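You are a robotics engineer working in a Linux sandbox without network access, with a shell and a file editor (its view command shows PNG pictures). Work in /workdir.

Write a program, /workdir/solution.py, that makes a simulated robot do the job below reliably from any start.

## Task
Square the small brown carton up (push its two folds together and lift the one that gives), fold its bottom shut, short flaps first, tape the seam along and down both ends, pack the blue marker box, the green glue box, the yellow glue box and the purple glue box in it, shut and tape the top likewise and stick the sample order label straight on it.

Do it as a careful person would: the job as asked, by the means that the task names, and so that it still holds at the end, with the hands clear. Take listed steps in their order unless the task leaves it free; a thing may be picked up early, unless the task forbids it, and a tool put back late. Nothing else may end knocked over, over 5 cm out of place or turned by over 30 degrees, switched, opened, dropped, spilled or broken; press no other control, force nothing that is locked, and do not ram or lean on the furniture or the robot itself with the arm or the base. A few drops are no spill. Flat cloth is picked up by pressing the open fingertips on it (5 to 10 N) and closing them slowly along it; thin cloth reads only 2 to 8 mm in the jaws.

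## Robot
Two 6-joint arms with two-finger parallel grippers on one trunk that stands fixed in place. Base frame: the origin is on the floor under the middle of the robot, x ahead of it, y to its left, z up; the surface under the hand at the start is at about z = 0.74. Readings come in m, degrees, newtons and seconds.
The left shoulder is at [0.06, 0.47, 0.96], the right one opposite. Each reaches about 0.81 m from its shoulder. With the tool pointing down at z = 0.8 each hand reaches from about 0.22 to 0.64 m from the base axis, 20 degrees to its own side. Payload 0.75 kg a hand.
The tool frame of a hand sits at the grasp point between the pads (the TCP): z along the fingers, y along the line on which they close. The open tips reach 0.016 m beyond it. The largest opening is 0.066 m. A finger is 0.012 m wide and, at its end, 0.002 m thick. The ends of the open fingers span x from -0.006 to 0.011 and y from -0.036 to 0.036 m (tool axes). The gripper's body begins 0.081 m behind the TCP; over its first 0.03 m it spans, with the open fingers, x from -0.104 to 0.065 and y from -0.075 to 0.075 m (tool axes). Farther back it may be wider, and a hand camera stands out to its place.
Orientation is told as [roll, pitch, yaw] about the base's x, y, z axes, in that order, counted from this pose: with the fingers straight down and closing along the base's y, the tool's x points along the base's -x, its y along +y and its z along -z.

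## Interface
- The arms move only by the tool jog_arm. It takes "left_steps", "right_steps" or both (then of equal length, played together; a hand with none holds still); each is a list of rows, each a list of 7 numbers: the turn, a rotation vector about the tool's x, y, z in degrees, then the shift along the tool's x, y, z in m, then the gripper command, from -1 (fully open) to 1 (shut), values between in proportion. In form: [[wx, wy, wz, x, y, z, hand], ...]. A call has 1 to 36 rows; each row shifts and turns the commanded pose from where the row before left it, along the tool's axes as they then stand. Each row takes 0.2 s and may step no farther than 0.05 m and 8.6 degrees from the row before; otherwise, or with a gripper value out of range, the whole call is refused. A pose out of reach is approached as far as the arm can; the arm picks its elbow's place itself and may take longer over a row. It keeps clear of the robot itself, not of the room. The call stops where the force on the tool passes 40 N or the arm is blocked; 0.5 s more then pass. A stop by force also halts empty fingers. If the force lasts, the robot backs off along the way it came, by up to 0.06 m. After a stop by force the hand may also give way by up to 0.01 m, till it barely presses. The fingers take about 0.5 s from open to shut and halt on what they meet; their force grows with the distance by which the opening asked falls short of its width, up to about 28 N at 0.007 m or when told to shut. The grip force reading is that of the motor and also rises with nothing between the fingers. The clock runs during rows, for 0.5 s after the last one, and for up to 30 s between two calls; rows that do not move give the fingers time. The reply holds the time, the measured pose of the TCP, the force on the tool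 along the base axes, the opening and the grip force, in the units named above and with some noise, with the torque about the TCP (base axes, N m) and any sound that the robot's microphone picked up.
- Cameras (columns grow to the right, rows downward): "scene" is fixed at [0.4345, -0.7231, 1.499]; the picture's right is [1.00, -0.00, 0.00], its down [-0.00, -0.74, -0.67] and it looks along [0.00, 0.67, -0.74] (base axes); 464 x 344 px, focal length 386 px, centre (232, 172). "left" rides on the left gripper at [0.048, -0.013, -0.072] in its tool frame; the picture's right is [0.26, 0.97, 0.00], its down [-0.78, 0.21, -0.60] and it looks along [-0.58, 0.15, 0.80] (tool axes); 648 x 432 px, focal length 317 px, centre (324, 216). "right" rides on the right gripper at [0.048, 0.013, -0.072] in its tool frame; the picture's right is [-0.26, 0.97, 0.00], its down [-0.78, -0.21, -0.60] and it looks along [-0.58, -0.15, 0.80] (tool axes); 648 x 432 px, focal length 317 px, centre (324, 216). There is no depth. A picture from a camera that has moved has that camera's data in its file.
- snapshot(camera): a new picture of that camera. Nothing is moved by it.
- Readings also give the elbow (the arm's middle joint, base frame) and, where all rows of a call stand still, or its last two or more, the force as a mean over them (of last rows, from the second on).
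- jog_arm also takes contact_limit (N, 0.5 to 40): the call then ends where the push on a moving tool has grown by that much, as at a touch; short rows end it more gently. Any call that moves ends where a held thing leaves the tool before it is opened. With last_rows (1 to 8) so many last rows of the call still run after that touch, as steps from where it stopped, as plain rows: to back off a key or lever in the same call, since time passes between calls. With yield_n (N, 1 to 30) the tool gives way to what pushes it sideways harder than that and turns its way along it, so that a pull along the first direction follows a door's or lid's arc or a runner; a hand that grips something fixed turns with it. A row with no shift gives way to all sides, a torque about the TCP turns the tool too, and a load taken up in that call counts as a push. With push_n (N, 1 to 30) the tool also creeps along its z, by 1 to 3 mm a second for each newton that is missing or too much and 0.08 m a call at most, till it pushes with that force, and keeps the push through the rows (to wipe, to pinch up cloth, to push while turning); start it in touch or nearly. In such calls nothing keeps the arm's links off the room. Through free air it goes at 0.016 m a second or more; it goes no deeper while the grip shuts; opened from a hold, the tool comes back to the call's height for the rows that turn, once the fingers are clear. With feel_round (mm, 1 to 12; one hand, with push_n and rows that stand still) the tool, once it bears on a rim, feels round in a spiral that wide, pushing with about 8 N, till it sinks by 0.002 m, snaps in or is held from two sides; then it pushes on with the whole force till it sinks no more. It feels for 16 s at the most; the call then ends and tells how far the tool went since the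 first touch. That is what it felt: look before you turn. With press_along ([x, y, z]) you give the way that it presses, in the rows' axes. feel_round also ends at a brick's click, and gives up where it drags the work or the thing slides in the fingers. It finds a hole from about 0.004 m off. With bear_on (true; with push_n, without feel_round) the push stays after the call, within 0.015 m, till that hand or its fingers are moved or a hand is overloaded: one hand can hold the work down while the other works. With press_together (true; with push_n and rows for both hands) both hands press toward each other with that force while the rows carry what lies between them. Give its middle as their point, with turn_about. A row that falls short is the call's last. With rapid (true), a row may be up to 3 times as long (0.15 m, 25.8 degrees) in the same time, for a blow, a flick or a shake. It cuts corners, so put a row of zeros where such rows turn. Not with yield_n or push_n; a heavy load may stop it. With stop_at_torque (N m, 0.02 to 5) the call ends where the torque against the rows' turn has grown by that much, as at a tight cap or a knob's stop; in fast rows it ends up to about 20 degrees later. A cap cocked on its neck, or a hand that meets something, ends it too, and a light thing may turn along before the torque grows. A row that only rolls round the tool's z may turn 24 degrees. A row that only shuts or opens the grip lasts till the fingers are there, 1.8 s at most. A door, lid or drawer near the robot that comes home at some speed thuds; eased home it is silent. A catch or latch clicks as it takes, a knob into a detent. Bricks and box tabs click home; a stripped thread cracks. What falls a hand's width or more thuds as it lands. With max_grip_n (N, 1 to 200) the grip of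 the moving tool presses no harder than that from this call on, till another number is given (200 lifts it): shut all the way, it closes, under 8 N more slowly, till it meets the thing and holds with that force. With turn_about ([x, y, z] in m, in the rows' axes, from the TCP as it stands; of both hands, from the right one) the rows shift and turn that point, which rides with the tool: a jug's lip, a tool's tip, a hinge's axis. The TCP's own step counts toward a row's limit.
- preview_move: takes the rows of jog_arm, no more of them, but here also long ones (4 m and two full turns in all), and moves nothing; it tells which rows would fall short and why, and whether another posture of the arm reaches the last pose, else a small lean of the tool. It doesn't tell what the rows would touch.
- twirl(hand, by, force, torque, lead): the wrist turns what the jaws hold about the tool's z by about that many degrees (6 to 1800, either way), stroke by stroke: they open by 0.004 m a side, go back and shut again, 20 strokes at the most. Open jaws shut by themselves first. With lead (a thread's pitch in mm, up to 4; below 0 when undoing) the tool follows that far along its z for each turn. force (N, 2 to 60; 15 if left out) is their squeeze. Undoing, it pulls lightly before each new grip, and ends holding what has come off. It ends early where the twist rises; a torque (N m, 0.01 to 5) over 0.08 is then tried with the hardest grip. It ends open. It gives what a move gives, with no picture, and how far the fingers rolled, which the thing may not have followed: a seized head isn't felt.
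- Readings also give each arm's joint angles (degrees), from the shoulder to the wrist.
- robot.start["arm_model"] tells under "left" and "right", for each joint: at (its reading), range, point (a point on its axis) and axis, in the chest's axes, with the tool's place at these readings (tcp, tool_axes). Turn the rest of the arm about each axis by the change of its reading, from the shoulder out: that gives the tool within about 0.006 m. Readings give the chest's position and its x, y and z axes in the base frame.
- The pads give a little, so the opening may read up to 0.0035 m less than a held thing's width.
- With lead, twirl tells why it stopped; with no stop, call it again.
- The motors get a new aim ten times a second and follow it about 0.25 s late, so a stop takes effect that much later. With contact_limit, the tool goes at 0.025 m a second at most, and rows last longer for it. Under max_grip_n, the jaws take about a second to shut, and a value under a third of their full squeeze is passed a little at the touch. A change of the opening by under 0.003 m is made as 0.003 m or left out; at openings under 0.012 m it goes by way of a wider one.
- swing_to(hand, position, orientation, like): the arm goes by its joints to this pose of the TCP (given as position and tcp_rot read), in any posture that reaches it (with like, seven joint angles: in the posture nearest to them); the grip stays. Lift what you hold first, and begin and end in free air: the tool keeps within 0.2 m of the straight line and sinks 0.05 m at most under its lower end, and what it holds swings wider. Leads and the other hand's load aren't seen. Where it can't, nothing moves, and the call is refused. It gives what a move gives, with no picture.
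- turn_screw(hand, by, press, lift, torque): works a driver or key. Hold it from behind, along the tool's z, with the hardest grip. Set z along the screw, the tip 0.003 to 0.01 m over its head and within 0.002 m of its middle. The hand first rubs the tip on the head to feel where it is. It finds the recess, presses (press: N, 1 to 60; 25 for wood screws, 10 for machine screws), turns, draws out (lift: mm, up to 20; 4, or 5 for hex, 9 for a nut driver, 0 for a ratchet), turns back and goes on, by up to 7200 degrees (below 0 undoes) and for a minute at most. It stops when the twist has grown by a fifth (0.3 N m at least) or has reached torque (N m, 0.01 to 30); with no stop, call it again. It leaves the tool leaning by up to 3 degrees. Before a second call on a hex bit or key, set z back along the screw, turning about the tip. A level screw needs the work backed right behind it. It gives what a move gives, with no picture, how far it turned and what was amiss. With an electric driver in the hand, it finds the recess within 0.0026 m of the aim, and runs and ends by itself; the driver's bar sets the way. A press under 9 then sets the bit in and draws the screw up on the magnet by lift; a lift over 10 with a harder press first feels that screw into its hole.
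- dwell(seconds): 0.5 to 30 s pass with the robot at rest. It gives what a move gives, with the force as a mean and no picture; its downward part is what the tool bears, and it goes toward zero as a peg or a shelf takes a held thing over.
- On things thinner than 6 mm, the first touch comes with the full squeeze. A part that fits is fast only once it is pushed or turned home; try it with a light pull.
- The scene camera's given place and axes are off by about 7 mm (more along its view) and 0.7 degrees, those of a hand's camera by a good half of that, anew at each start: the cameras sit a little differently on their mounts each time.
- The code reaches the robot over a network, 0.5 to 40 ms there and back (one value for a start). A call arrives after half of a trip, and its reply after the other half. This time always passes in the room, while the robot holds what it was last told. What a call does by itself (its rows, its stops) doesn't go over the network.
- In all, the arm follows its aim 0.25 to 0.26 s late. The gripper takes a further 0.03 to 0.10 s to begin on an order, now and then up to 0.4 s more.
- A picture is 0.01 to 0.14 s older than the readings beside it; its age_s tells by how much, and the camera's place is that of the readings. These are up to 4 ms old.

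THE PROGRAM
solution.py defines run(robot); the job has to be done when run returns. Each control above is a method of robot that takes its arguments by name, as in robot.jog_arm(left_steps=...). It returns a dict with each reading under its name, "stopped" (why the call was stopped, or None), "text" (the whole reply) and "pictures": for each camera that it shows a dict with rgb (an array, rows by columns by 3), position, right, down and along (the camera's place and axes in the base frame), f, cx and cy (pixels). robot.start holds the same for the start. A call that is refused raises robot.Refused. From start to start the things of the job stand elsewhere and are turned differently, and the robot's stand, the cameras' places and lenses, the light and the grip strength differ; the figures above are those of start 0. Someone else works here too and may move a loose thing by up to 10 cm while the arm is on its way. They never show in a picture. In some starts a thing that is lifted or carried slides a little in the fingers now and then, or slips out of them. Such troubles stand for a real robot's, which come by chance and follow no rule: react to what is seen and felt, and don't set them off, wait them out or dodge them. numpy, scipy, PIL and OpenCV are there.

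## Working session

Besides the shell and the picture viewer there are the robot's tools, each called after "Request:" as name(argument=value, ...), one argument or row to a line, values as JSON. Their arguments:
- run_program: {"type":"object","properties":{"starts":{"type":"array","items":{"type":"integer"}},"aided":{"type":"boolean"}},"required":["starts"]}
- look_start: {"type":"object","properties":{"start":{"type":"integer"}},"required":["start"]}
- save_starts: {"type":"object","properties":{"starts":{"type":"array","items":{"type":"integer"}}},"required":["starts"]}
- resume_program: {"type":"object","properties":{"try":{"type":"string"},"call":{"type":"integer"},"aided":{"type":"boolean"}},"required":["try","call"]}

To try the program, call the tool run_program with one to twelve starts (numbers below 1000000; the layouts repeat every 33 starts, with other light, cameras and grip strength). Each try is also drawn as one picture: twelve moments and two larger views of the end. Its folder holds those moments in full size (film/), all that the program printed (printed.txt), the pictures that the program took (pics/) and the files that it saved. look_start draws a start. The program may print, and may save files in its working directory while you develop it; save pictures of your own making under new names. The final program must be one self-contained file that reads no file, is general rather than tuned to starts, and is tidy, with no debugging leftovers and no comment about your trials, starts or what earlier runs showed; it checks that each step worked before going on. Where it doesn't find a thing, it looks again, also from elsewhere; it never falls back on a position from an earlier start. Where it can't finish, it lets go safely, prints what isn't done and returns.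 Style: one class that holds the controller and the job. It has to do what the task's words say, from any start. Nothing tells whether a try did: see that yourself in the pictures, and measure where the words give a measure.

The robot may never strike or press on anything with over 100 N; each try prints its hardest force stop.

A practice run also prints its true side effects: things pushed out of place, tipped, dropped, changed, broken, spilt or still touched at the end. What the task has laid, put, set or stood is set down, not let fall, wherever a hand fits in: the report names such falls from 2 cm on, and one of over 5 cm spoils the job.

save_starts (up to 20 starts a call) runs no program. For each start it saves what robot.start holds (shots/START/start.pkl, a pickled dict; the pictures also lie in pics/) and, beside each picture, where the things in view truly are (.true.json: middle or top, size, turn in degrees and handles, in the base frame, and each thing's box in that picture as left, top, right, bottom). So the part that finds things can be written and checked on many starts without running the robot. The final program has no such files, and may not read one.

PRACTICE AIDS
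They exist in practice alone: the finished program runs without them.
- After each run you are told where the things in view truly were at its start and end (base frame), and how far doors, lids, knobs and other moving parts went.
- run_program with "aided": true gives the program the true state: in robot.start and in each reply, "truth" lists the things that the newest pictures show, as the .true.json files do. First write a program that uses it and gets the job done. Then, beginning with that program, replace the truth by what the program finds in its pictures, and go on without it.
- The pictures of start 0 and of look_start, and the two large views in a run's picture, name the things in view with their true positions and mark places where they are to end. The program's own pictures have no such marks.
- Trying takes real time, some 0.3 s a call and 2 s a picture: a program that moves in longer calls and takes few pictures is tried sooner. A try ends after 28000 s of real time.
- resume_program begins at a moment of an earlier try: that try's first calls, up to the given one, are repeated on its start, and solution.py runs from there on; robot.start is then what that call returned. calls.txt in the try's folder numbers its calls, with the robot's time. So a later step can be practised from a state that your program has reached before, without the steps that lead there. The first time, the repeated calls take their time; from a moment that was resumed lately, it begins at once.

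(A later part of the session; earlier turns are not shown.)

```bash
cd /workdir && cat src/00_head.py src/05_math.py src/06_solid.py src/07_calibration.py
```

```text
"""Square up a carton, tape its bottom, pack four boxes, tape its top and label it."""
from contextlib import suppress
from functools import partial
from itertools import combinations, product
from types import SimpleNamespace

import cv2
import numpy as np
from scipy.optimize import least_squares
from scipy.sparse import csgraph
from scipy.spatial.transform import Rotation

X, Y, Z = np.eye(3)
HANDS = LEFT, RIGHT = 'left', 'right'
SIDE, OTHER = {LEFT: 1., RIGHT: -1.}, {LEFT: RIGHT, RIGHT: LEFT}
TABLE = .74
TRIES = 5

# The arms. Angles are in degrees, lengths in metres.
SHOULDER = {h: np.array([.06, .47 * SIDE[h], .96]) for h in HANDS}
JOINT_SIGN = {LEFT: np.array([-1., 1, 1, -1, 1, -1]), RIGHT: np.ones(6)}
JOINT_MIN = np.array([-175., -104, 2, -175, -105, -175])
JOINT_MAX = np.array([175., 70, 178, 175, 126, 175])
UPPER_ARM, FOREARM, HAND_LENGTH = np.array([.0595, 0, .3]), .3, .2
TOOL_DOWN = np.diag([-1., 1, -1])
FRICTION = np.array([.19, .98, .40, .16, .20, .20])
SAG = np.array([0, .27, .10, .45, .30, 0])
ARM_MASSES, SHOULDER_TORQUE = np.array([1.26, 1.18, .485]), 14.
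OPEN, TIP = .066, .016
GIVE = np.array([.29, .15, .13, .7, .45, 3.6])

# Spheres that fill a hand, in the tool's axes: x, y, z, radius, and the jaw that they ride on.
HAND_SPHERES = np.array([(0, jaw * y, z, r, jaw) for jaw in (-1, 1) for y, z, r in (
    (.001, .011, .005), (.004, -.003, .009), (.008, -.022, .015), (.013, -.052, .024))]
    + [(0, y, -.093, .023, 0) for y in (-.058, -.02, .02, .058)]
    + [(.042, y, -.094, .024, 0) for y in (-.012, .012)]
    + [(x, 0, -.125, .033, 0) for x in (-.045, -.083)] + [(0, 0, z, .037, 0) for z in (-.13, -.17, -.21)])
CUBE = np.array(list(product((-.5, .5), repeat=3)))

# Postures that show the table from many sides, and the spread of each arm's errors.
SURVEY = np.array([[-8., 3, 81, 29, 105, 50], [-35, -27, 154, 85, 57, 115], [-42, -41, 138, 83, 70, 122],
                   [-14, 25, 68, 87, 106, 68], [31, 14, 68, 33, 109, 40], [29, 36, 66, 5, 71, -92],
                   [65, 12, 87, -58, 88, -87], [65, -38, 139, -91, 22, -133], [70, -8, 130, -121, 30, -111],
                   [68, -18, 132, -41, 45, -3], [13, -13, 100, 14, 88, 13]])
SPREAD = np.array([1.5, .7, .7, 4, 2, 3, .003, .003, .003, .4, .4, .01, .004, .004, .004, .4, .4, .4])
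REST = np.array([13., -13, 90, 0, 88, 13])

# The things. The carton's length, width and height are those between its creases.
LENGTH, WIDTH, HEIGHT, BOARD = .24, .17, .101, .0035
LONG_FLAP, SHORT_FLAP = .087, .082
BOXES = {'yellow': (.11, .053, .028), 'purple': (.11, .053, .028), 'green': (.102, .042, .042), 'blue': (.14, .04, .04)}
LABEL, DROOP, FEEDER, FEEDER_TOP = (.114, .076, .0005), 13, (.12, .118, .075), .816
ROLLER, SLANTS = np.array([.1415, -.0505, 0]), (50, 42, 34, 28, 22, 14, 6)
EMPTY = SimpleNamespace(points=np.zeros((1, 3)), width=0, mass=0, tip=TIP * Z)

# Where the carton is best shut and best packed. For each box: its place and yaw in the carton, its roll and the tool's tilt.
SEALING, FILLING = np.array([.37, -.05, -20]), np.array([.38, .025, -25])
PACKING = {'yellow': ((0, .04, .007), 0, 18, 0), 'purple': ((.03, -.031, 0), -90, 0, 22),
           'green': ((-.028, -.029, 0), -90, 0, 22), 'blue': ((-.013, -.006, .044), -90, 0, 22)}

# The stages of the carton, with the angles of its walls, long flaps and short flaps, and how far they may be off in each stance.
STAGES = [('flat', 2, 0, 0), ('lying', 25, 0, 0), ('lying', 50, 0, 0), ('lying', 85, 0, 0),
          *((stance, 90, *flaps) for stance in ('upended', 'upright') for flaps in ((0, 0), (0, 100), (52, 100), (90, 100)))]
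LOOSENESS = {'flat': [.01] * 5, 'lying': [10, 3, 3, 3, 3], 'upended': [3, 15, 15, 15, 15], 'upright': [.5, 15, 15, 15, 15]}

# Colours: least and most hue, and least saturation.
COLOURS = {'brown': (15, 44, .2), 'orange': (12, 42, .42), 'yellow': (43, 70, .22), 'green': (120, 180, .17),
           'purple': (250, 330, .14), 'blue': (200, 240, .35), 'table': (180, 225, .13)}
CELL = .005
GRID = np.stack(np.meshgrid(np.arange(.1, 1.05, CELL), np.arange(-.75, .75, CELL), indexing='ij'), -1)


class Trouble(Exception):
    """A step did not work."""


# ---- Geometry


def sin(a):
    return np.sin(np.radians(a))


def cos(a):
    return np.cos(np.radians(a))


def atan(y, x):
    return np.degrees(np.arctan2(y, x))


def wrap(a, period=360.):
    return (a + period / 2) % period - period / 2


def norm(v):
    return np.sqrt(np.sum(np.square(v), axis=-1))


def unit(v):
    return np.asarray(v, float) / (norm(v)[..., None] + 1e-12)


def spin(axis, a):
    R, i, j = np.zeros(np.shape(a) + (3, 3)), (axis + 1) % 3, (axis + 2) % 3
    R[..., axis, axis], R[..., i, i], R[..., j, i] = 1, cos(a), sin(a)
    R[..., j, j], R[..., i, j] = R[..., i, i], -R[..., j, i]
    return R


rx, ry, rz = (partial(spin, axis) for axis in range(3))


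def rot(vector):
    return cv2.Rodrigues(np.radians(vector))[0]


def rotvec(R):
    return np.degrees(cv2.Rodrigues(R)[0].ravel())


def frame(z, x):
    """The axes whose z is given and whose x is as near as can be to the given one."""
    z = unit(z)
    x = unit(np.asarray(x, float) - z * np.dot(x, z))
    return np.column_stack([x, np.cross(z, x), z])


def pose(p=(0, 0, 0), R=np.eye(3)):
    T = np.zeros(R.shape[:-2] + (4, 4))
    T[..., :3, :3], T[..., :3, 3], T[..., 3, 3] = R, p, 1
    return T


def screw(figures):
    """A pose from a shift and a rotation vector."""
    return pose(figures[:3], rot(figures[3:]))


def flat_pose(x, y, yaw, z=TABLE):
    return pose([x, y, z], rz(yaw))


def heading(T):
    return atan(T[1, 0], T[0, 0])


def inverse(T):
    return pose(-T[:3, :3].T @ T[:3, 3], T[:3, :3].T)


def carry(T, points):
    points = np.asarray(points, float)
    return points @ T[..., :3, :3].swapaxes(-1, -2) + (T[..., None, :3, 3] if points.ndim > 1 else T[..., :3, 3])


def shifted(T, step):
    return pose(T[:3, 3] + step, T[:3, :3])


def turned(T, vector, about):
    R = rot(vector)
    return pose(about - R @ about, R) @ T


def blend(A, B, t):
    return pose(A[:3, 3] + t * (B[:3, 3] - A[:3, 3]), A[:3, :3] @ rot(t * rotvec(A[:3, :3].T @ B[:3, :3])))


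def apart(A, B):
    return norm(A[:3, 3] - B[:3, 3]), norm(rotvec(A[:3, :3].T @ B[:3, :3]))


def pointing(way, tilt):
    """The tool's axes when it points down, tilted toward a level direction, with the camera underneath."""
    return frame(way * sin(tilt) - Z * cos(tilt), -way * cos(tilt) - Z * sin(tilt))


def tips(p, R):
    """The tool's pose with the ends of its fingers at a point."""
    return pose(p - R[:, 2] * TIP, R)


def corner(p, R):
    """The tool's pose with the front corners of its fingers at a point."""
    return tips(p + R[:, 0] * .006, R)


# ---- The arms


def arm_model(hand, errors=np.zeros(18)):
    """An arm with errors in the zeros of its joints, in the mount of its shoulder and in that of its camera."""
    return SimpleNamespace(sign=JOINT_SIGN[hand], zero=errors[:6], lens=screw(errors[12:]),
                           base=shifted(screw(errors[6:12]), SHOULDER[hand]))


def chain(arm, q):
    """The tool's pose, the joints' axes and a point on each of them, for one posture or many."""
    q = np.moveaxis((q + arm.zero) * arm.sign, -1, 0)
    waist = arm.base[:3, :3] @ rz(q[0])
    upper, fore = waist @ ry(q[1]), waist @ ry(q[1] + q[2])
    rolled = fore @ rz(q[3])
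    tool = rolled @ ry(q[4]) @ rz(q[5])
    elbow = arm.base[:3, 3] + upper @ UPPER_ARM
    shoulder, wrist = np.broadcast_to(arm.base[:3, 3], elbow.shape), elbow + fore[..., 2] * FOREARM
    axes = np.stack([waist[..., 2], waist[..., 1], waist[..., 1], fore[..., 2], rolled[..., 1], tool[..., 2]], -2)
    return (pose(wrist + tool[..., 2] * HAND_LENGTH, tool), axes * arm.sign[:, None],
            np.stack([shoulder] * 2 + [elbow] + [wrist] * 3, -2))


def forward(arm, q):
    return chain(arm, q)[0]


def postures(arm, T):
    """Both postures, with the elbow up, for one pose of the tool or many. Those out of reach hold NaN."""
    T = inverse(arm.base) @ T
    x, y, z = np.moveaxis(T[..., :3, 3] - T[..., :3, 2] * HAND_LENGTH, -1, 0)
    upper, offset = norm(UPPER_ARM), atan(UPPER_ARM[0], UPPER_ARM[2])
    c = (x * x + y * y + z * z - upper ** 2 - FOREARM ** 2) / (2 * upper * FOREARM)
    bend = np.degrees(np.arccos(np.where(np.abs(c) < 1, c, np.nan)))
    q1, q3 = atan(y, x), bend + offset
    q2 = atan(np.hypot(x, y), z) - atan(FOREARM * sin(bend), upper + FOREARM * c) - offset
    M = (rz(q1) @ ry(q2 + q3)).swapaxes(-1, -2) @ T[..., :3, :3]
    q = np.stack([q1, q2, q3, atan(M[..., 1, 2], M[..., 0, 2]), atan(norm(M[..., :2, 2]), M[..., 2, 2]),
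                  atan(M[..., 2, 1], -M[..., 2, 0])], -1)
    return wrap(np.array([q, q * [1, 1, 1, 1, -1, 1] + [0, 0, 0, 180, 0, 180]]) * arm.sign - arm.zero)


def leeway(q):
    """How many degrees a posture keeps from the joints' ends and from the stretched arm."""
    return np.nan_to_num(np.minimum(np.minimum(q - JOINT_MIN, JOINT_MAX - q).min(-1), (q[..., 2] - 11) / 4), nan=-1)


def nearest_posture(arm, T, q):
    return min((p for p in postures(arm, T) if leeway(p) > 0), key=lambda p: np.abs(p - q).sum(), default=None)


# ---- Solids


def cuboid(T, size, centre=(0, 0, 0)):
    return carry(T, CUBE * size + centre)


def block(low, high):
    return np.where(CUBE < 0, low, high)


def beads(corners, spacing=.03):
    """Points that fill a cuboid."""
    edges = corners[[4, 2, 1]] - corners[0]
    return corners[0] + np.array(list(product(*(np.linspace(0, 1, int(n) + 2) for n in norm(edges) / spacing)))) @ edges


def distance(points, cuboids):
    """From each point to the nearest of the cuboids."""
    cuboids = np.asarray(cuboids)
    edges = cuboids[:, [4, 2, 1]] - cuboids[:, :1]
    axes, middles = unit(edges), cuboids.mean(1)[:, None]
    out = np.abs(points @ axes.reshape(-1, 3).T - np.sum(axes * middles, -1).ravel()) - norm(edges).ravel() / 2
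    return norm(np.maximum(out, 0).reshape(*points.shape[:-1], -1, 3)).min(-1)


def spheres(arm, q, gap=OPEN, held=np.zeros((0, 3))):
    """Centres and radii of spheres that fill what the hand holds, the hand and, as the last eight, the arm."""
    T, _, origins = chain(arm, q)
    shoulder, elbow, wrist = (origins[..., k, None, :] for k in (1, 2, 3))
    share = np.array([[.0], [.25], [.5], [.72]])
    own = np.vstack([held, HAND_SPHERES[:, :3] + HAND_SPHERES[:, 4:] * gap / 2 * Y])
    return (np.concatenate([carry(T, own), shoulder + share * (elbow - shoulder), elbow + share * (wrist - elbow)], -2),
            np.r_[np.zeros(len(held)), HAND_SPHERES[:, 3], [.045] * 4, [.035] * 4])


def between(a, b):
    """The least distance between two sets of spheres."""
    squares = norm(a[0])[..., None] ** 2 + norm(b[0])[..., None, :] ** 2 - 2 * a[0] @ b[0].swapaxes(-1, -2)
    return (np.sqrt(np.abs(squares)) - a[1][:, None] - b[1]).min((-1, -2))


def disc(T, radius, thickness, centre):
    return [cuboid(T @ pose(centre, rz(a)), (2 * radius, 2 * radius * np.tan(np.pi / 16), thickness))
            for a in np.arange(0, 180, 22.5)]


# ---- The shapes of the things: for each colour, the corners of some cuboids. Their figures begin with x, y and yaw.


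def resting(name, figures):
    return flat_pose(*figures, {'gun': TABLE + .029, 'label': FEEDER_TOP}.get(name, TABLE))


def posed_shape(name, T):
    if name == 'gun':
        leader = [cuboid(T @ pose((.109, -.012, 0), rz(-60)), (.1, .002, .048)), cuboid(T, (.02, .02, .048), ROLLER)]
        return {'orange': disc(T, .0545, .048, (.039, .0075, 0)) + leader,
                'blue': [cuboid(T, (.118, .024, .03), (-.094, -.017, 0))] + disc(T, .037, .001, (.039, .0075, .025))}
    if name == 'label':
        return {'white': [cuboid(T, LABEL)]}
    return {name: [cuboid(T, BOXES[name], BOXES[name][2] / 2 * Z)]}


def resting_shape(name, figures):
    return posed_shape(name, resting(name, figures))


def gun_grasp(slant, turn=0.):
    return pose([-.055, -.017, -.003], rz(turn) @ pointing(-X, -slant))


def label_grasp(turn, dip, yaw, x=0., z=0.):
    return pose((x, 0, z), ry(dip) @ rz(yaw)) @ tips(np.zeros(3), frame(X, -turn * Y))


def gun_solids(T):
    return [cuboid(T, (.13, .024, .03), (-.088, -.017, 0)), cuboid(T, (.104, .104, .058), (.039, .0075, 0)),
            cuboid(T @ pose((.117, -.035, 0), rz(-15)), (.074, .04, .058))]


def leaflet_solids(points):
    """The leaflet leans back by 35 degrees behind the work. It is placed by the points that were seen on it."""
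    x, y, z = points[(np.abs(points - (.8, 0, .91)) < (.25, .6, .08)).all(1)].T
    if len(x) < 20:
        return [block([.62, -.4, 0], [2, .4, 1.02])]
    foot = x - (z - TABLE) * sin(35) / cos(35)
    line = least_squares(lambda c: c[0] + c[1] * y - foot, [np.median(foot), 0], loss='cauchy', f_scale=.005)
    middle = np.percentile(y[np.abs(line.fun) <= np.median(np.abs(line.fun))], [1, 99]).mean()
    return [cuboid(flat_pose(line.x @ [1, middle], middle, -atan(line.x[1], 1)) @ pose(R=ry(35)), (.03, .5, .34), (.01, 0, .17))]


def carton_pose(stance, figures):
    """The middle of the carton's tube, with x along its length and z toward the end that is to be shut."""
    x, y, yaw, shear = figures[:4]
    if stance in ('flat', 'lying'):
        return flat_pose(x, y, yaw, TABLE + BOARD + WIDTH / 2 * sin(shear) + .003 * cos(shear) ** 2) @ pose(R=rx(90))
    return flat_pose(x, y, yaw, TABLE + HEIGHT / 2 + (LONG_FLAP if stance == 'upended' else BOARD / 2))


def carton_shape(stance, figures):
    """After the angle between its walls come those of the flaps at -y, +x, +y and -x, counted inward."""
    T, side = carton_pose(stance, figures), WIDTH * rz(figures[3]) @ X
    corners, parts = [a * LENGTH * X + b * side for a, b in ((-.5, -.5), (.5, -.5), (.5, .5), (-.5, .5))], []
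    for k, angle in enumerate(figures[4:]):
        a, b = corners[k], corners[(k + 1) % 4]
        wall = T @ pose((a + b) / 2, frame(Z, b - a))
        flap, hinge = (SHORT_FLAP, HEIGHT / 2 - BOARD) if k % 2 else (LONG_FLAP, HEIGHT / 2)
        below = 0 if stance == 'upright' else flap + hinge - HEIGHT / 2
        parts += [cuboid(wall, (norm(b - a) + BOARD, BOARD, HEIGHT + below), (0, -BOARD / 2, -below / 2)),
                  cuboid(wall @ pose((0, -BOARD / 2, hinge), rx(-angle)), (norm(b - a) - BOARD, BOARD, flap), flap / 2 * Z)]
    return {'brown': parts + [cuboid(T, (LENGTH, WIDTH, BOARD), -HEIGHT / 2 * Z)] * (stance == 'upright')}


# ---- Calibration


def features(view):
    grey = cv2.cvtColor(view.rgb, cv2.COLOR_RGB2GRAY)
    points, keys = cv2.SIFT_create(1500, contrastThreshold=.015, enable_precise_upscale=True).detectAndCompute(grey, None)
    if len(points) < 12:
        return np.ones((2, 3)), np.zeros((2, 128))
    rays = np.c_[(np.array([p.pt for p in points]) - view.centre) / view.f, np.ones(len(points))]
    return rays, np.sqrt(keys / keys.sum(1, keepdims=True))


def shared_points(views):
    """Pairs of views, and the rays along which both see the same point."""
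    found, pairs, rays = [features(view) for view in views], [], []
    for i, j in combinations(range(len(views)), 2):
        (a, b), (A, B) = (found[i][0], found[j][0]), (views[i].pose, views[j].pose)
        alike = found[i][1] @ found[j][1].T
        best, (second, top) = alike.argmax(1), np.partition(alike, -2)[:, -2:].T
        skew = np.cross(unit(a @ A[:3, :3].T), unit(b[best] @ B[:3, :3].T)) @ unit(A[:3, 3] - B[:3, 3])
        k = np.flatnonzero((alike.argmax(0)[best] == np.arange(len(a))) & (1 - top < .6 * (1 - second))
                           & (np.abs(skew) < .2) & (norm(a - b[best]) > .02))
        if len(k) >= 12:
            good = cv2.findEssentialMat(a[k, :2], b[best[k], :2], np.eye(3), cv2.USAC_ACCURATE, .999, .003)[1]
            if good is not None and good.sum() >= 10:
                k = k[good.ravel() > 0][:200]
                pairs += [(i, j)] * len(k)
                rays += list(unit(np.stack([a[k], b[best[k]]], 1)))
    return np.array(pairs), np.array(rays)


def camera_pose(view, arm):
    return forward(arm, view.q) @ view.mount @ arm.lens


def calibration(views, pairs, rays):
    """Models of both arms under which the views agree with each other, or None."""
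    def arms(x):
        return {h: arm_model(h, errors) for h, errors in zip(HANDS, x.reshape(2, -1) * SPREAD)}

    def misses(x):
        arm = arms(x)
        T = np.array([camera_pose(view, arm[view.hand]) for view in views])[pairs]
        d = np.einsum('nkij,nkj->nki', T[..., :3, :3], rays)
        normals = np.cross(unit(T[:, :1, :3, 3] - T[:, 1:, :3, 3]), d)
        return views[0].f * np.sum(normals[:, 0] * d[:, 1], 1) / norm(normals.reshape(-1, 6))

    if len(pairs) < 500:
        return None
    x, prior = np.zeros(2 * len(SPREAD)), np.eye(2 * len(SPREAD))
    for scale in np.r_[np.geomspace(30, .5, 12), [.5] * 4]:
        miss = misses(x)
        weight = .5 / np.hypot(scale, miss)
        J = np.array([misses(x + e) - misses(x - e) for e in prior / 1000]).T * 500 * weight[:, None]
        x = x - np.linalg.solve(J.T @ J + prior, J.T @ (miss * weight) + x)
    return arms(x) if np.median(np.abs(miss)) < .6 else None


def triangulated(views, pairs, rays):
    """The points in the room that pairs of views agree on."""
    T = np.array([view.pose for view in views])[pairs]
    d, eyes = np.einsum('nkij,nkj->nki', T[..., :3, :3], rays), T[..., :3, 3]
    across = np.eye(3) - d[..., None] * d[..., None, :]
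    points = np.einsum('nij,nkjl,nkl->ni', np.linalg.pinv(across.sum(1)), across, eyes)
    miss = norm(np.einsum('nkij,nkj->nki', across, points[:, None] - eyes)).sum(1)
    return points[(miss < .002) & (norm(np.cross(d[:, 0], d[:, 1])) > .25)]
```

```bash
cd /workdir && cat src/08_vision.py src/10_motion.py
```

```text
# ---- Finding shapes in pictures


def white_balance(views):
    pixels = np.vstack([view.rgb[::4, ::4].reshape(-1, 3) for view in views]).astype(float)
    pale = pixels[(pixels.min(1) > 130) & (pixels.max(1) < 245) & (pixels.min(1) > .8 * pixels.max(1))]
    return np.median(pale / pale.mean(1, keepdims=True), axis=0) if len(pale) > 100 else np.ones(3)


def odds(view, colour):
    """A map that is 1 where the picture has the colour, -1 where it has another and 0 where it is grey."""
    def over(value, least, width):
        return np.clip((value - least) / width + .5, 0, 1)

    if colour not in view.odds:
        rgb = cv2.GaussianBlur((view.rgb / 255 / view.white).astype(np.float32), (0, 0), .6)
        hue, saturation, value = cv2.split(cv2.cvtColor(rgb, cv2.COLOR_RGB2HSV))
        saturation = saturation * value / (value + .03)
        if colour == 'white':
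            view.odds[colour] = 2 * over(-saturation, -.14, .06) * over(value, .55, .2) - 1
        else:
            low, high, least = COLOURS[colour]
            has = over(hue, low, 5) * over(-hue, -high, 5) * over(saturation, least, .1)
            if colour == 'blue':
                has = has * over(saturation * (hue - 180) / 60, .245, .06)
            known = np.maximum(over(saturation, .14, .06), over(value, .65, .1) * (colour == 'brown'))
            view.odds[colour] = has - (1 - has) * known
    return view.odds[colour]


def project(view, points):
    """Column, row and depth."""
    p = carry(inverse(view.pose), points)
    depth = np.maximum(p[..., 2:], .015)
    return np.concatenate([p[..., :2] / depth * view.f + view.centre, depth], -1)


def sample(image, pixels):
    return cv2.remap(image, pixels[..., :2].astype(np.float32), None, cv2.INTER_LINEAR)


def level(z):
    return np.dstack([GRID, np.full(GRID.shape[:2], z)])


def overhead(views, colour, z):
    """The odds of a colour on a level plane, as the views that look down on it have them."""
    points, total, weight = level(z), 0., .3
    for view in views:
        seen = sample(odds(view, colour), project(view, points)) * np.clip(unit(view.pose[:3, 3] - points)[..., 2], 0, 1) ** 3
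        total, weight = total + seen, weight + np.abs(seen)
    return total / weight


def search(views, shape, figures, allowed, count):
    """Some likely figures, with different yaws, of a shape that may be anywhere on the allowed part of the grid."""
    def score(yaw):
        total = 0
        for colour, parts in shape(np.r_[0, 0, yaw, figures[3:]]).items():
            size = int(np.abs(np.array(parts)[..., :2]).max() / CELL) + 5
            inside = np.zeros((2 * size + 1,) * 2, np.uint8)
            for corners in [np.vstack(parts)] if colour == 'brown' else parts:
                cv2.fillConvexPoly(inside, cv2.convexHull(np.int32(corners[:, 1::-1] / CELL + size + .5)), 1)
            rim = cv2.dilate(inside, np.ones((7, 7))) - inside
            total = total + cv2.filter2D(maps[colour], -1, inside / inside.sum() - rim / rim.sum())
        return np.where(allowed, total, -9)

    maps = {colour: overhead(views, colour, np.mean(parts, axis=(0, 1))[2]) for colour, parts in shape(figures).items()}
    yaws = figures[2] + np.arange(-90, 90, 10)
    scores = np.array([score(yaw) for yaw in yaws])
    for _ in range(count):
        k, i, j = np.unravel_index(scores.argmax(), scores.shape)
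        scores[np.abs(yaws - yaws[k]) < 25] = -9
        yield np.r_[GRID[i, j], yaws[k], figures[3:]]


def outline(pixels, size):
    """Points on the outline of projected cuboids, as weights on their corners, and its outward normals there."""
    flat, mask, pieces = pixels.reshape(-1, 3)[:, :2], np.zeros(size, np.uint8), []
    for k, corners in enumerate(np.clip(pixels[..., :2], -3e4, 3e4)):
        a = cv2.convexHull(corners.astype(np.float32), returnPoints=False).ravel()
        cv2.fillConvexPoly(mask, np.int32(corners[a] * 16), 255, shift=4)
        pieces.append(np.c_[a, np.roll(a, -1)] + 8 * k)
    a, b = np.vstack(pieces).T
    counts = np.minimum(norm(flat[b] - flat[a]) / 5 + .7, 200).astype(int)
    share = (np.arange(counts.sum()) - np.repeat(np.cumsum(counts) - counts, counts) + .5) / np.repeat(counts, counts)
    a, b = np.repeat(a, counts), np.repeat(b, counts)
    weights = np.eye(len(flat))[a] * (1 - share[:, None]) + np.eye(len(flat))[b] * share[:, None]
    points, normals = weights @ flat, unit(flat[b] - flat[a])[:, ::-1] * [1, -1]
    keep = ((points > 3) & (points < np.array(size[::-1]) - 4)).all(1)
    keep[keep] = mask[tuple(np.int32(points[keep] + 2 * normals[keep] + .5).T[::-1])] == 0
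    return weights[keep], normals[keep]


def fit(views, shape, figures, spread, reach=.03):
    """Figures under which a shape's outline lies on the edges of its colours, the share of it that does, and how much."""
    prior, figures, steps = figures, np.array(figures, float), np.arange(-13, 14)
    for reach in np.r_[np.geomspace(reach, .005, 7), .005, .005]:
        shapes = [shape(figures + e) for e in np.vstack([0 * figures, np.diag(spread) / 100])]
        H, g = np.eye(len(figures)), (prior - figures) / spread
        right = wrong = 0
        for view, colour in product(views, shapes[0]):
            pixels = project(view, np.array([s[colour] for s in shapes]))
            weights, normals = outline(pixels[0], view.rgb.shape[:2])
            if not len(weights):
                continue
            pixels = weights @ pixels.reshape(len(shapes), -1, 3)
            points, scale = pixels[0, :, :2], 1 / (weights @ (view.f / project(view, np.vstack(shapes[0][colour]))[:, 2]))
            pitch = np.maximum(1, reach / scale / 10)
            profile = sample(odds(view, colour), points[:, None] + (pitch[:, None] * steps)[..., None] * normals[:, None])
            windows = np.lib.stride_tricks.sliding_window_view(profile, 7, axis=1)
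            inner, outer = windows[..., :3].mean(-1), -windows[..., 4:].mean(-1)
            best = np.arange(len(points)), (np.minimum(np.minimum(inner, outer), .8) - .02 * np.abs(steps[3:-3])).argmax(1)
            miss = (steps[3:-3][best[1]] + windows[best][:, 2:5].sum(1) / 2) * pitch * scale
            edge, noise = np.minimum(inner, outer)[best] > .4, .0007 + scale
            weight = edge / (noise ** 2 + reach ** 2 / 16 + miss ** 2) / 6
            J = np.sum((pixels[1:, :, :2] - points) * normals, -1) * scale * 100
            H, g = H + J * weight @ J.T, g + J @ (weight * miss)
            on = edge & (np.abs(miss) < .001 + 1.5 * noise)
            right, wrong = right + on.sum(), wrong + np.sum(~on & ((inner[:, 8] < -.5) | (outer[:, 12] < -.5)))
        figures = figures + np.linalg.solve(H, g) * spread
    return SimpleNamespace(figures=figures, share=right / (right + wrong + 1), count=right, wrong=wrong,
                           doubt=np.sqrt(np.diag(np.linalg.inv(H))) * spread)


def levelling(views, things):
    """The small motion of the whole picture of the room that puts things, given as shape and figures, on the table."""
    def raised(shape, f):
        return {colour: np.array(parts) + f[3] * Z for colour, parts in shape(f[:3]).items()}

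    fits = [fit(views, partial(raised, shape), np.r_[figures, 0], np.array([.05, .05, 20, .01]), .015) for shape, figures in things]
    x, y, _, z = np.array([f.figures for f in fits]).T
    doubt = np.array([.0008 + f.doubt[3] for f in fits])
    height, along, across = np.linalg.lstsq(np.vstack([np.c_[np.ones(len(x)), x - .45, y] / doubt[:, None], np.diag([0, 200, 100])]),
                                            np.r_[z / doubt, 0, 0, 0], rcond=None)[0]
    return turned(pose(-height * Z), np.degrees([-across, along, 0]), np.array([.45, 0, TABLE]))


def correction(view, shapes):
    """The small motion of a camera that brings known shapes into their places in its picture."""
    def moved(f):
        T = view.pose @ inverse(screw(f)) @ inverse(view.pose)
        return {colour: carry(T, parts) for shape in shapes for colour, parts in shape.items()}

    return screw(fit([view], moved, np.zeros(6), np.array([.007, .007, .012, .7, .7, .7]), .025).figures)


def table_top(views):
    """A block over that part of the table which holds the things."""
    seen = overhead(views, 'table', TABLE) > .2
    x, y = GRID[:, 0, 0], GRID[0, :, 1]
    near = x[np.argmax(seen[:, np.abs(y + .02) < .57].mean(1) > .2)]
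    across = y[seen[(x > near) & (x < .7)].mean(0) > .25]
    return block([near, across.min(initial=-.5), 0], [.8, across.max(initial=.4), 1])


class Packer:
    """The controller and the job."""

    def __init__(self, robot):
        self.robot = robot
        self.reply = robot.start
        self.heard = ''
        self.tries = 0
        self.random = np.random.default_rng(0)

        # The arms: their models, what they were told, and what they hold and push.
        self.nominal = {h: arm_model(h) for h in HANDS}
        self.arm = dict(self.nominal)
        self.aim = {h: self.read(h) for h in HANDS}
        self.adrift = {h: True for h in HANDS}
        self.goal = {h: self.joints(h) for h in HANDS}
        self.lead = {h: np.zeros(6) for h in HANDS}
        self.trim = {h: np.zeros(6) for h in HANDS}
        self.gap = {h: OPEN for h in HANDS}
        self.push = {h: np.zeros(3) for h in HANDS}
        self.held = {h: None for h in HANDS}

        # Planning: whether motions are only thought through and need room to spare, the wrists' postures and what may be touched.
        self.rehearsal, self.wary = False, 0
        self.flip = {}
        self.touching = ()

        # The room: the figures of the things, and the cuboids that fill them and the furniture.
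        self.white, self.mount, self.lens = {}, {}, pose()
        self.stance = 'flat'
        self.place = {}
        self.world = {'table': [block([-1, -2, 0], [2, 2, TABLE])], 'stand': [block([-1, -.65, 0], [.182, .65, .838])],
                      'leaflet': leaflet_solids(np.zeros((0, 3)))}
        self.table = None
        self.zones = []
        self.home = {}
        self.doubtful = set()

    # ---- Readings and motion

    def call(self, name, **arguments):
        if self.rehearsal:
            return None
        reply = getattr(self.robot, name)(**arguments)
        self.heard += ''.join(line for line in reply['text'].splitlines() if line.startswith('heard'))
        if 'left_position' in reply:
            self.reply = reply
        return reply

    def expect(self, good, trouble):
        if not (good or self.rehearsal):
            raise Trouble(trouble)

    def listen(self, sound, trouble):
        """Expect a sound since the last time."""
        heard, self.heard = self.heard, ''
        self.expect(sound in heard, trouble)

    def read(self, hand):
        R = Rotation.from_euler('xyz', self.reply[hand + '_tcp_rot'], degrees=True).as_matrix() @ TOOL_DOWN
        return pose(self.reply[hand + '_position'], R)

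    def joints(self, hand):
        return np.delete(self.reply[hand + '_joint angles'], 2)

    def target(self, hand):
        return forward(self.arm[hand], self.goal[hand])

    def tool(self, hand):
        """Where the tool truly is."""
        if self.rehearsal:
            return self.target(hand)
        q = self.joints(hand)
        return forward(self.arm[hand], q) @ inverse(forward(self.nominal[hand], q)) @ self.read(hand)

    def opening(self, hand):
        return self.reply[hand + '_finger_gap']

    def command(self, hand):
        """The pose to ask for so that the arm gets to its goal despite friction, sag and load, and pushes as it should."""
        T, axes, origins = chain(self.arm[hand], self.goal[hand])
        held = self.held[hand] or EMPTY
        own, load, pushing = (np.sum(axes * np.cross(point - origins, force), axis=1) for point, force in (
            (origins[3] + .08 * T[:3, 2], 9.81 * Z), (carry(T, held.points.mean(0)), 9.81 * held.mass * Z),
            (carry(T, held.tip), self.push[hand])))
        q = self.goal[hand] + FRICTION * self.lead[hand] + self.trim[hand]
        return forward(self.nominal[hand], np.clip(q + SAG * own + GIVE * (load + pushing), JOINT_MIN + .1, JOINT_MAX - .1))

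    def play(self, paths, hold=1, gaps=None, pushes=None, **options):
        """Follow lists of joint angles, one for each row, while the openings and the pushes go over to new ones."""
        if self.rehearsal:
            return self.imagine(paths, gaps or {})
        count = max(len(p) for p in paths.values()) + hold
        gaps = {h: (self.gap[h], (gaps or {}).get(h, self.gap[h])) for h in paths}
        pushes = {h: (self.push[h], (pushes or {}).get(h, self.push[h])) for h in paths}
        for first in range(0, count, 36):
            steps = {}
            for hand, path in paths.items():
                rows = steps[hand + '_steps'] = []
                for k in range(first, min(first + 36, count)):
                    q = path[min(k, len(path) - 1)]
                    step, self.goal[hand] = q - self.goal[hand], q
                    share = min(1, (k + 1) / len(path))
                    self.gap[hand], self.push[hand] = (a + share * (b - a) for a, b in (gaps[hand], pushes[hand]))
                    self.lead[hand] = np.clip(self.lead[hand] + step / .06, -1, 1)
                    self.trim[hand] = self.trim[hand] * np.exp(-np.abs(step).max() / 15)
                    aim = self.command(hand)
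                    far, turn = apart(self.aim[hand], aim)
                    aim = blend(self.aim[hand], aim, 1 / max(1, far / .0495, turn / 8.5))
                    row, self.aim[hand] = inverse(self.aim[hand]) @ aim, aim
                    shut = float(np.clip(1 - 2 * self.gap[hand] / OPEN, -1, 1))
                    rows.append([*rotvec(row[:3, :3]).tolist(), *row[:3, 3].tolist(), shut])
            stopped = self.call('jog_arm', **steps, **options)['stopped']
            if stopped:
                for hand in HANDS:
                    self.adopt(hand)
                raise Trouble(stopped)
        return None

    def adopt(self, hand):
        """After a stop, go on from where the arm has got to."""
        self.goal[hand], self.lead[hand], self.trim[hand] = self.joints(hand), np.zeros(6), np.zeros(6)
        self.push[hand], self.adrift[hand] = np.zeros(3), True
        self.aim[hand] = self.command(hand)

    def move(self, *marks, speed=.12, turn=30., **options):
        """Take the tools along straight lines through marks, each of which has a pose for one hand or both."""
        poses = {h: [self.target(h)] for h in HANDS if any(h in mark for mark in marks)}
        for mark in marks:
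            legs = {h: (way[-1], mark.get(h, way[-1])) for h, way in poses.items()}
            seconds = max(max(far / speed, angle / turn) for far, angle in (apart(*leg) for leg in legs.values()))
            rows = int(seconds / .2 - 1e-6) + 1
            for hand, way in poses.items():
                way += [blend(*legs[hand], (k + 1) / rows) for k in range(rows)]
        paths = {}
        for hand, way in poses.items():
            path = min(postures(self.arm[hand], np.array(way)), key=lambda q: np.abs(q[0] - self.goal[hand]).sum())
            if leeway(path[1:]).min() < 0 or np.abs(np.diff(path, axis=0)).max() > 30:
                raise Trouble(f'the {hand} arm cannot follow its way')
            paths[hand] = path[1:]
        self.play(paths, **options)

    def shift(self, steps, **options):
        self.move({h: shifted(self.target(h), step) for h, step in steps.items()}, **options)

    def sweep(self, ways):
        """Take the arms through lists of joint angles."""
        paths = {}
        for hand, way in ways.items():
            paths[hand], start = [], self.goal[hand]
            for end in way:
                marks = forward(self.arm[hand], np.linspace(start, end, 9))
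                far, angle = np.max([apart(a, b) for a, b in zip(marks, marks[1:])], axis=0) * 8
                rows = int(max(far / .04, angle / 7.5, np.abs(end - start).max() / 9) * (1.5 if self.held[hand] else 1)) + 1
                paths[hand] += list(np.linspace(start, end, rows + 1)[1:])
                start = end
        self.play(paths)

    def settle(self, *hands, tolerance=.0015):
        """In free air, take out what is left between the goal and the arm."""
        for _ in range(3):
            off = [h for h in hands if apart(self.tool(h), self.target(h))[0] > tolerance]
            if not off:
                return
            for hand in off:
                q = nearest_posture(self.arm[hand], self.tool(hand), self.goal[hand])
                error = self.goal[hand] - (self.joints(hand) if q is None or abs(q[4]) < 15 else q)
                wrong = np.abs(error) > tolerance * np.array([45, 45, 60, 100, 100, 200])
                behind = np.sign(error) == np.sign(self.lead[hand])
                self.trim[hand] = self.trim[hand] + wrong * error * np.where(behind, 1, .5)
                self.lead[hand] = np.where(wrong, np.sign(error), self.lead[hand])
            self.play({h: [self.goal[h]] for h in off})

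    def anchor(self, hand):
        """In free air, make the robot's commanded pose known again."""
        aim = self.command(hand)
        angles = Rotation.from_matrix(aim[:3, :3] @ TOOL_DOWN).as_euler('xyz', degrees=True)
        like = np.insert(self.goal[hand], 2, 0)
        self.call('swing_to', hand=hand, position=aim[:3, 3].tolist(), orientation=angles.tolist(), like=like.tolist())
        self.aim[hand], self.adrift[hand] = aim, False

    def grip(self, gaps, force=200):
        self.play({h: [self.goal[h]] for h in gaps}, hold=5, gaps=gaps, **{'max_grip_n': force} if force else {})

    def press(self, pushes):
        self.play({h: [self.goal[h]] * 4 for h in pushes}, pushes=pushes)
```

```bash
cd /workdir && cat src/20_plan.py src/30_see.py
```

```text
    # ---- Planning

    def body(self, hand, q):
        held = self.held[hand] or EMPTY
        return spheres(self.arm[hand], q, max(self.gap[hand], held.width), held.points)

    def solids(self, skip=()):
        return [solid for name, solids in self.world.items() if name not in skip for solid in solids]

    def nearness(self, name, skip):
        """How far a thing stays from the others."""
        return distance(np.vstack([beads(part) for part in self.world[name]]), self.solids([name, *skip])).min()

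    def clearance(self, hand, q, skip=()):
        """How far the arm stays from itself and from the things in the room."""
        centres, radii = self.body(hand, q)
        own = between((centres[..., :-11, :], radii[:-11]), (centres[..., -8:, :], radii[-8:]))
        return np.minimum((distance(centres, self.solids(skip)) - radii).min(-1), own)

    def spacing(self, q):
        """How far the two arms stay from the distance at which the robot would stop them."""
        return between(*(self.body(h, q[h]) for h in HANDS)) - .015

    def strength(self, hand, q):
        """How much of the shoulder's torque is left over, as a share of it."""
        T, axes, origins = chain(self.arm[hand], q)
        levers = np.stack([origins[..., 2, :], origins[..., 3, :], T[..., :3, 3]], -2) - origins[..., :1, :]
        weights = 9.81 * (ARM_MASSES + (self.held[hand] or EMPTY).mass * Z)
        return 1 - np.abs(np.sum(np.cross(weights @ levers, Z) * axes[..., 1, :], -1)) / SHOULDER_TORQUE

    def imagine(self, paths, gaps):
        """Go through a motion in thought, and object if it comes too near to a joint's end or to anything."""
        count = max(len(path) for path in paths.values())
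        q = {h: np.array(paths.get(h, [self.goal[h]])) for h in HANDS}
        q = {h: path[np.minimum(np.arange(count), len(path) - 1)] for h, path in q.items()}
        self.gap.update(gaps)
        for hand in paths:
            spare = leeway(q[hand]) - 2, np.abs(q[hand][:, 4]) - 8, 50 * self.strength(hand, q[hand])
            if np.min(spare) < 2 * self.wary:
                raise Trouble(f'the {hand} arm would come to its limits')
            if self.clearance(hand, q[hand], (*self.touching, *['table'] * bool(self.wary))).min() < .001 + .005 * self.wary:
                raise Trouble(f'the {hand} arm would touch something')
            self.goal[hand] = q[hand][-1]
        if self.spacing(q).min() < 0:
            raise Trouble('the arms would meet')

    def feasible(self, action, *variant):
        """Whether an action gets through its rehearsal."""
        state = vars(self)
        self.__dict__ = {key: value.copy() if isinstance(value, dict) else value for key, value in state.items()}
        self.rehearsal = True
        try:
            action(*variant)
            return True
        except Trouble:
            return False
        finally:
            self.__dict__ = state

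    def perform(self, action, variants=((),), hands=HANDS, touching=()):
        """Do the first feasible variant of an action, with the wrists either way round."""
        before = self.flip, self.touching
        try:
            for variant, flips in product(variants, product((0, 1), repeat=len(hands))):
                self.flip, self.touching = {**before[0], **dict(zip(hands, flips))}, touching
                if self.feasible(action, *variant):
                    self.doubtful = self.doubtful | set(touching)
                    return action(*variant)
            raise Trouble('the arms cannot get at it')
        finally:
            self.flip, self.touching = before

    def reach(self, mark):
        """Bring the tools to these poses through free air."""
        ends = {h: postures(self.arm[h], T)[self.flip[h]] for h, T in mark.items()}
        if min(leeway(q) for q in ends.values()) < 0:
            raise Trouble('the place is out of reach')
        self.travel(ends)

    def park(self, *hands):
        self.travel({h: REST for h in hands})

    def route(self, hand, end):
        """Joint angles that lead to a posture past everything and the other arm, or None."""
        def room(q):
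            return np.min([self.clearance(hand, q), self.spacing({**self.goal, hand: q}), .02 + self.strength(hand, q) / 3], 0)

        def free(a, b):
            q = np.linspace(a, b, int(np.abs(b - a).max() / 2) + 2)
            return (room(q) > np.minimum(.025, (at_ends + norm(q[:, None] - ends) / 2000).min(1) - .003)).all()

        arm, ends = self.arm[hand], np.array([self.goal[hand], end])
        at_ends = room(ends)
        if free(*ends):
            return [end]
        lifted = [nearest_posture(arm, shifted(T, far * way), q) for q, T in zip(ends, forward(arm, ends))
                  for far in (.04, .08, .14, .2) for way in (Z, -T[:3, 2], unit(Z - X + SIDE[hand] * Y))]
        share = np.clip(self.random.uniform(-.3, 1.3, (400, 1)), 0, 1)
        spread = self.random.normal(size=(400, 6)) * self.random.random((400, 1)) * [35, 25, 25, 40, 30, 40]
        nodes = np.clip(ends[0] + share * (ends[1] - ends[0]) + spread, JOINT_MIN + 4, JOINT_MAX - 4)
        nodes = np.vstack([nodes] + [q for q in lifted if q is not None])
        nodes = np.vstack([ends, nodes[(room(nodes) > .03) & (leeway(nodes) > 3)]])
        cost = norm((nodes[:, None] - nodes) * [1.5, 1.5, 1.2, .7, .7, .5]) ** 1.1 + 15
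        for _ in range(600):
            after = csgraph.dijkstra(cost, indices=1, return_predecessors=True)[1]
            path = [0]
            while path[-1] >= 0:
                path.append(after[path[-1]])
            if path[-2] != 1:
                break
            legs = sorted(zip(path, path[1:-1]), key=min)
            blocked = next(((a, b) for a, b in legs if not free(nodes[a], nodes[b])), None)
            if not blocked:
                return list(nodes[path[1:-1]])
            cost[blocked] = cost[blocked[::-1]] = 0
        return None

    def travel(self, ends):
        """Bring one arm or both to these postures through free air. An arm that is in the way goes to rest first."""
        if self.rehearsal:
            return self.imagine({h: [q] for h, q in ends.items()}, {})
        for _ in range(6):
            todo = [(h, q) for h, q in ends.items() if np.abs(self.goal[h] - q).max() > .01]
            if not todo:
                return None
            aside = [(OTHER[h], REST) for h, _ in todo if np.abs(self.goal[OTHER[h]] - REST).max() > .01]
            ways = ((h, self.route(h, q)) for h, q in todo + aside if self.spacing({**self.goal, h: q}) > -.005)
            hand, way = next((found for found in ways if found[1]), (None, None))
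            if not way:
                break
            self.sweep({hand: way})
            if self.adrift[hand] or np.abs(self.joints(hand) - way[-1]).max() > 15 or apart(self.tool(hand), self.target(hand))[0] > .012:
                self.anchor(hand)
        raise Trouble('there is no free way for the arms')

    # ---- Seeing

    def shape(self, name, stance=None):
        return partial(carton_shape, stance or self.stance) if name == 'carton' else partial(resting_shape, name)

    def spread(self, name, stance=None):
        return np.array([.03, .03, 15] + LOOSENESS[stance or self.stance] * (name == 'carton'))

    def note(self, name, figures):
        """Keep where a thing is, and the room that it takes up."""
        self.place[name] = figures = np.array(figures, float)
        if name == 'gun':
            self.world[name] = gun_solids(resting(name, figures))
        elif name == 'label':
            self.world['feeder'] = [cuboid(flat_pose(*figures), FEEDER, (.025, 0, FEEDER[2] / 2))]
        if name != 'gun':
            self.world[name], = self.shape(name)(figures).values()

    def picture(self, camera):
        shot = self.call('snapshot', camera=camera)['pictures'][camera]
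        told = pose(shot['position'], np.column_stack([shot['right'], shot['down'], shot['along']]))
        view = SimpleNamespace(hand=camera, pose=told @ self.lens, rgb=np.ascontiguousarray(shot['rgb']), odds={},
                               white=self.white.get(camera), f=shot['f'], centre=np.array([shot['cx'], shot['cy']]) - .5)
        if camera in HANDS:
            self.mount[camera], view.q = inverse(self.read(camera)) @ told, self.joints(camera)
            view.mount = inverse(forward(self.nominal[camera], view.q)) @ told
            view.pose = camera_pose(view, self.arm[camera])
        return view

    def vantage(self, hand, point, offset):
        """A free posture in which the camera sees a point, clear of the fingers, from about this offset."""
        for nearer in np.arange(0, 1, .1):
            eye = point + offset + nearer * (SHOULDER[hand] + (.2, -.1 * SIDE[hand], .25) - point - offset)
            camera = pose(eye, frame(point - eye, X) @ rz(np.arange(0, 360, 15)) @ rx(-15))
            q = postures(self.arm[hand], camera @ inverse(self.mount[hand])).reshape(-1, 6)
            q = q[(leeway(q) > 6) & (np.abs(q[:, 4]) > 15)]
            q = q[self.clearance(hand, q) > .04] if len(q) else q
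            if len(q):
                return min(q, key=lambda p: np.abs(p - self.goal[hand]).sum() + np.abs(p - REST).sum())
        return REST

    def guesses(self, name, views, within):
        """Ways in which a thing may stand: as it was last or, failing that, otherwise and within this distance of there."""
        stance, figures = self.stance, self.place.get(name, np.array([.45, 0, -90 * (name == 'carton')]))
        if name in self.place:
            yield stance, figures
        if not within:
            return
        ways = [(stance, figures)]
        if name == 'carton':
            early = stance in ('flat', 'lying') or (stance == 'upended' and figures[[5, 7]].max() < 45)
            ways = ways[:name in self.place] + [(way, np.r_[figures[:3], shear, flaps * 2])
                                                for k, (way, shear, *flaps) in enumerate(STAGES) if way == stance or (early and k < 5)]
        floor = level(TABLE + .01)
        allowed = (norm(GRID - figures[:2]) < within) & (distance(floor, [self.table]) == 0)
        allowed &= distance(floor, self.solids((name, 'table', 'stand') + ('feeder',) * (name == 'label'))) > .01
        for stance, figures in ways:
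            for found in search(views, self.shape(name, stance), figures, allowed, 2 if name == 'carton' else 4):
                yield stance, found

    def recognise(self, name, views, within, least=.65):
        """Find a thing in pictures, with at least this share of its outline in place."""
        fits = []
        for stance, figures in self.guesses(name, views, within):
            found = fit(views, self.shape(name, stance), figures, self.spread(name, stance))
            if found.share > least and found.count > 25:
                fits.append((found, stance))
                if found.share > .85 and found.count > 40:
                    break
        if fits:
            found, self.stance = max(fits, key=lambda f: f[0].count * f[0].share ** 2)
            self.note(name, found.figures)
        return bool(fits)

    def watch(self, name, hands=HANDS):
        """Look at a thing from the sides, and from elsewhere if it isn't found there."""
        if self.rehearsal:
            return
        views = []
        self.gap.update({h: OPEN for h in hands if not self.held[h]})
        for offset, within, least in ((-.08, .26, .33), .15, .72), ((-.2, .15, .4), .3, .65), ((.05, .3, .4), 2, .55):
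            point = np.mean(self.world[name], axis=(0, 1))
            self.travel({h: self.vantage(h, point, np.array(offset) * (1, SIDE[h], 1)) for h in hands})
            views += [self.picture(h) for h in hands]
            if self.recognise(name, views, within, least):
                return
        raise Trouble(f'the {name} is not to be seen')

    def confirm(self, name, camera='scene'):
        """With the hands over a thing, see that it is still there."""
        if self.rehearsal:
            return None
        view, spread = self.picture(camera), self.spread(name)
        spread[3:] /= 10
        found = fit([view], self.shape(name), self.place[name], spread)
        change = found.figures - self.place[name]
        self.expect(found.wrong < found.count + 10 and norm(change[:2]) < .012 and abs(change[2]) < 6,
                    f'the {name} is not where it was')
        if camera in HANDS and found.share > .8:
            self.note(name, found.figures)
        return view

    def inspect(self, hand, camera, slide, droop=.5):
        """See that a thing is still in the hand, and how it sits there now."""
        def shape(figures):
            return dict(list(posed_shape(held.name, T @ screw(figures) @ held.pose).items())[:1])

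        held, T = self.held[hand], self.tool(hand)
        if not self.rehearsal:
            self.expect(abs(self.opening(hand) - held.width) < .007, f'the {held.name} is no longer in the fingers')
            found = fit([self.picture(camera)], shape, np.zeros(6), np.array([slide, slide / 5, slide, droop, 5, .5]), .015)
            if found.share > .6 and found.count > 30:
                held.pose, held.points = screw(found.figures) @ held.pose, carry(screw(found.figures), held.points)

    def align_scene(self):
        view = self.picture('scene')
        view.white = self.white['scene'] = white_balance([view])
        self.lens = self.lens @ correction(view, [self.shape(name)(self.place[name]) for name in self.place if name != 'label'])

    def survey(self):
        """Tour the table with both cameras, work out the arms' errors from what they see, and find the things."""
        tour = SURVEY + self.random.normal(0, 2, SURVEY.shape) * bool(self.white)
        self.travel({h: tour[0] for h in HANDS})
        views = []
        for q in tour:
            self.sweep({h: [q] for h in HANDS})
            views += [self.picture(h) for h in HANDS]
        self.white = {h: white_balance([view for view in views if view.hand == h]) for h in HANDS}
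        pairs, rays = shared_points(views)
        arms = calibration(views, pairs, rays)
        self.expect(arms, 'the pictures do not fit together')
        self.arm, self.place = arms, {}
        self.world = {name: self.world[name] for name in ('table', 'stand')}
        for view in views:
            view.white, view.pose = self.white[view.hand], camera_pose(view, arms[view.hand])
        self.world['leaflet'] = leaflet_solids(triangulated(views, pairs, rays))
        self.table = table_top(views)
        for name in 'carton', 'gun', 'label', *BOXES:
            self.expect(self.recognise(name, views, 2, .55), f'the {name} is not to be seen')
        motion = levelling(views, [(self.shape(name), self.place[name]) for name in ('gun', *BOXES)])
        for hand in HANDS:
            arms[hand].base = motion @ arms[hand].base
        for view in views:
            view.pose = motion @ view.pose
        for name in self.place:
            self.recognise(name, views, 0, .55)
        self.home = dict(self.place)
        self.align_scene()
        self.world['beside'] = [block([0, self.table[:, 1].max() + .03, 0], [2, 2, .8])]
```

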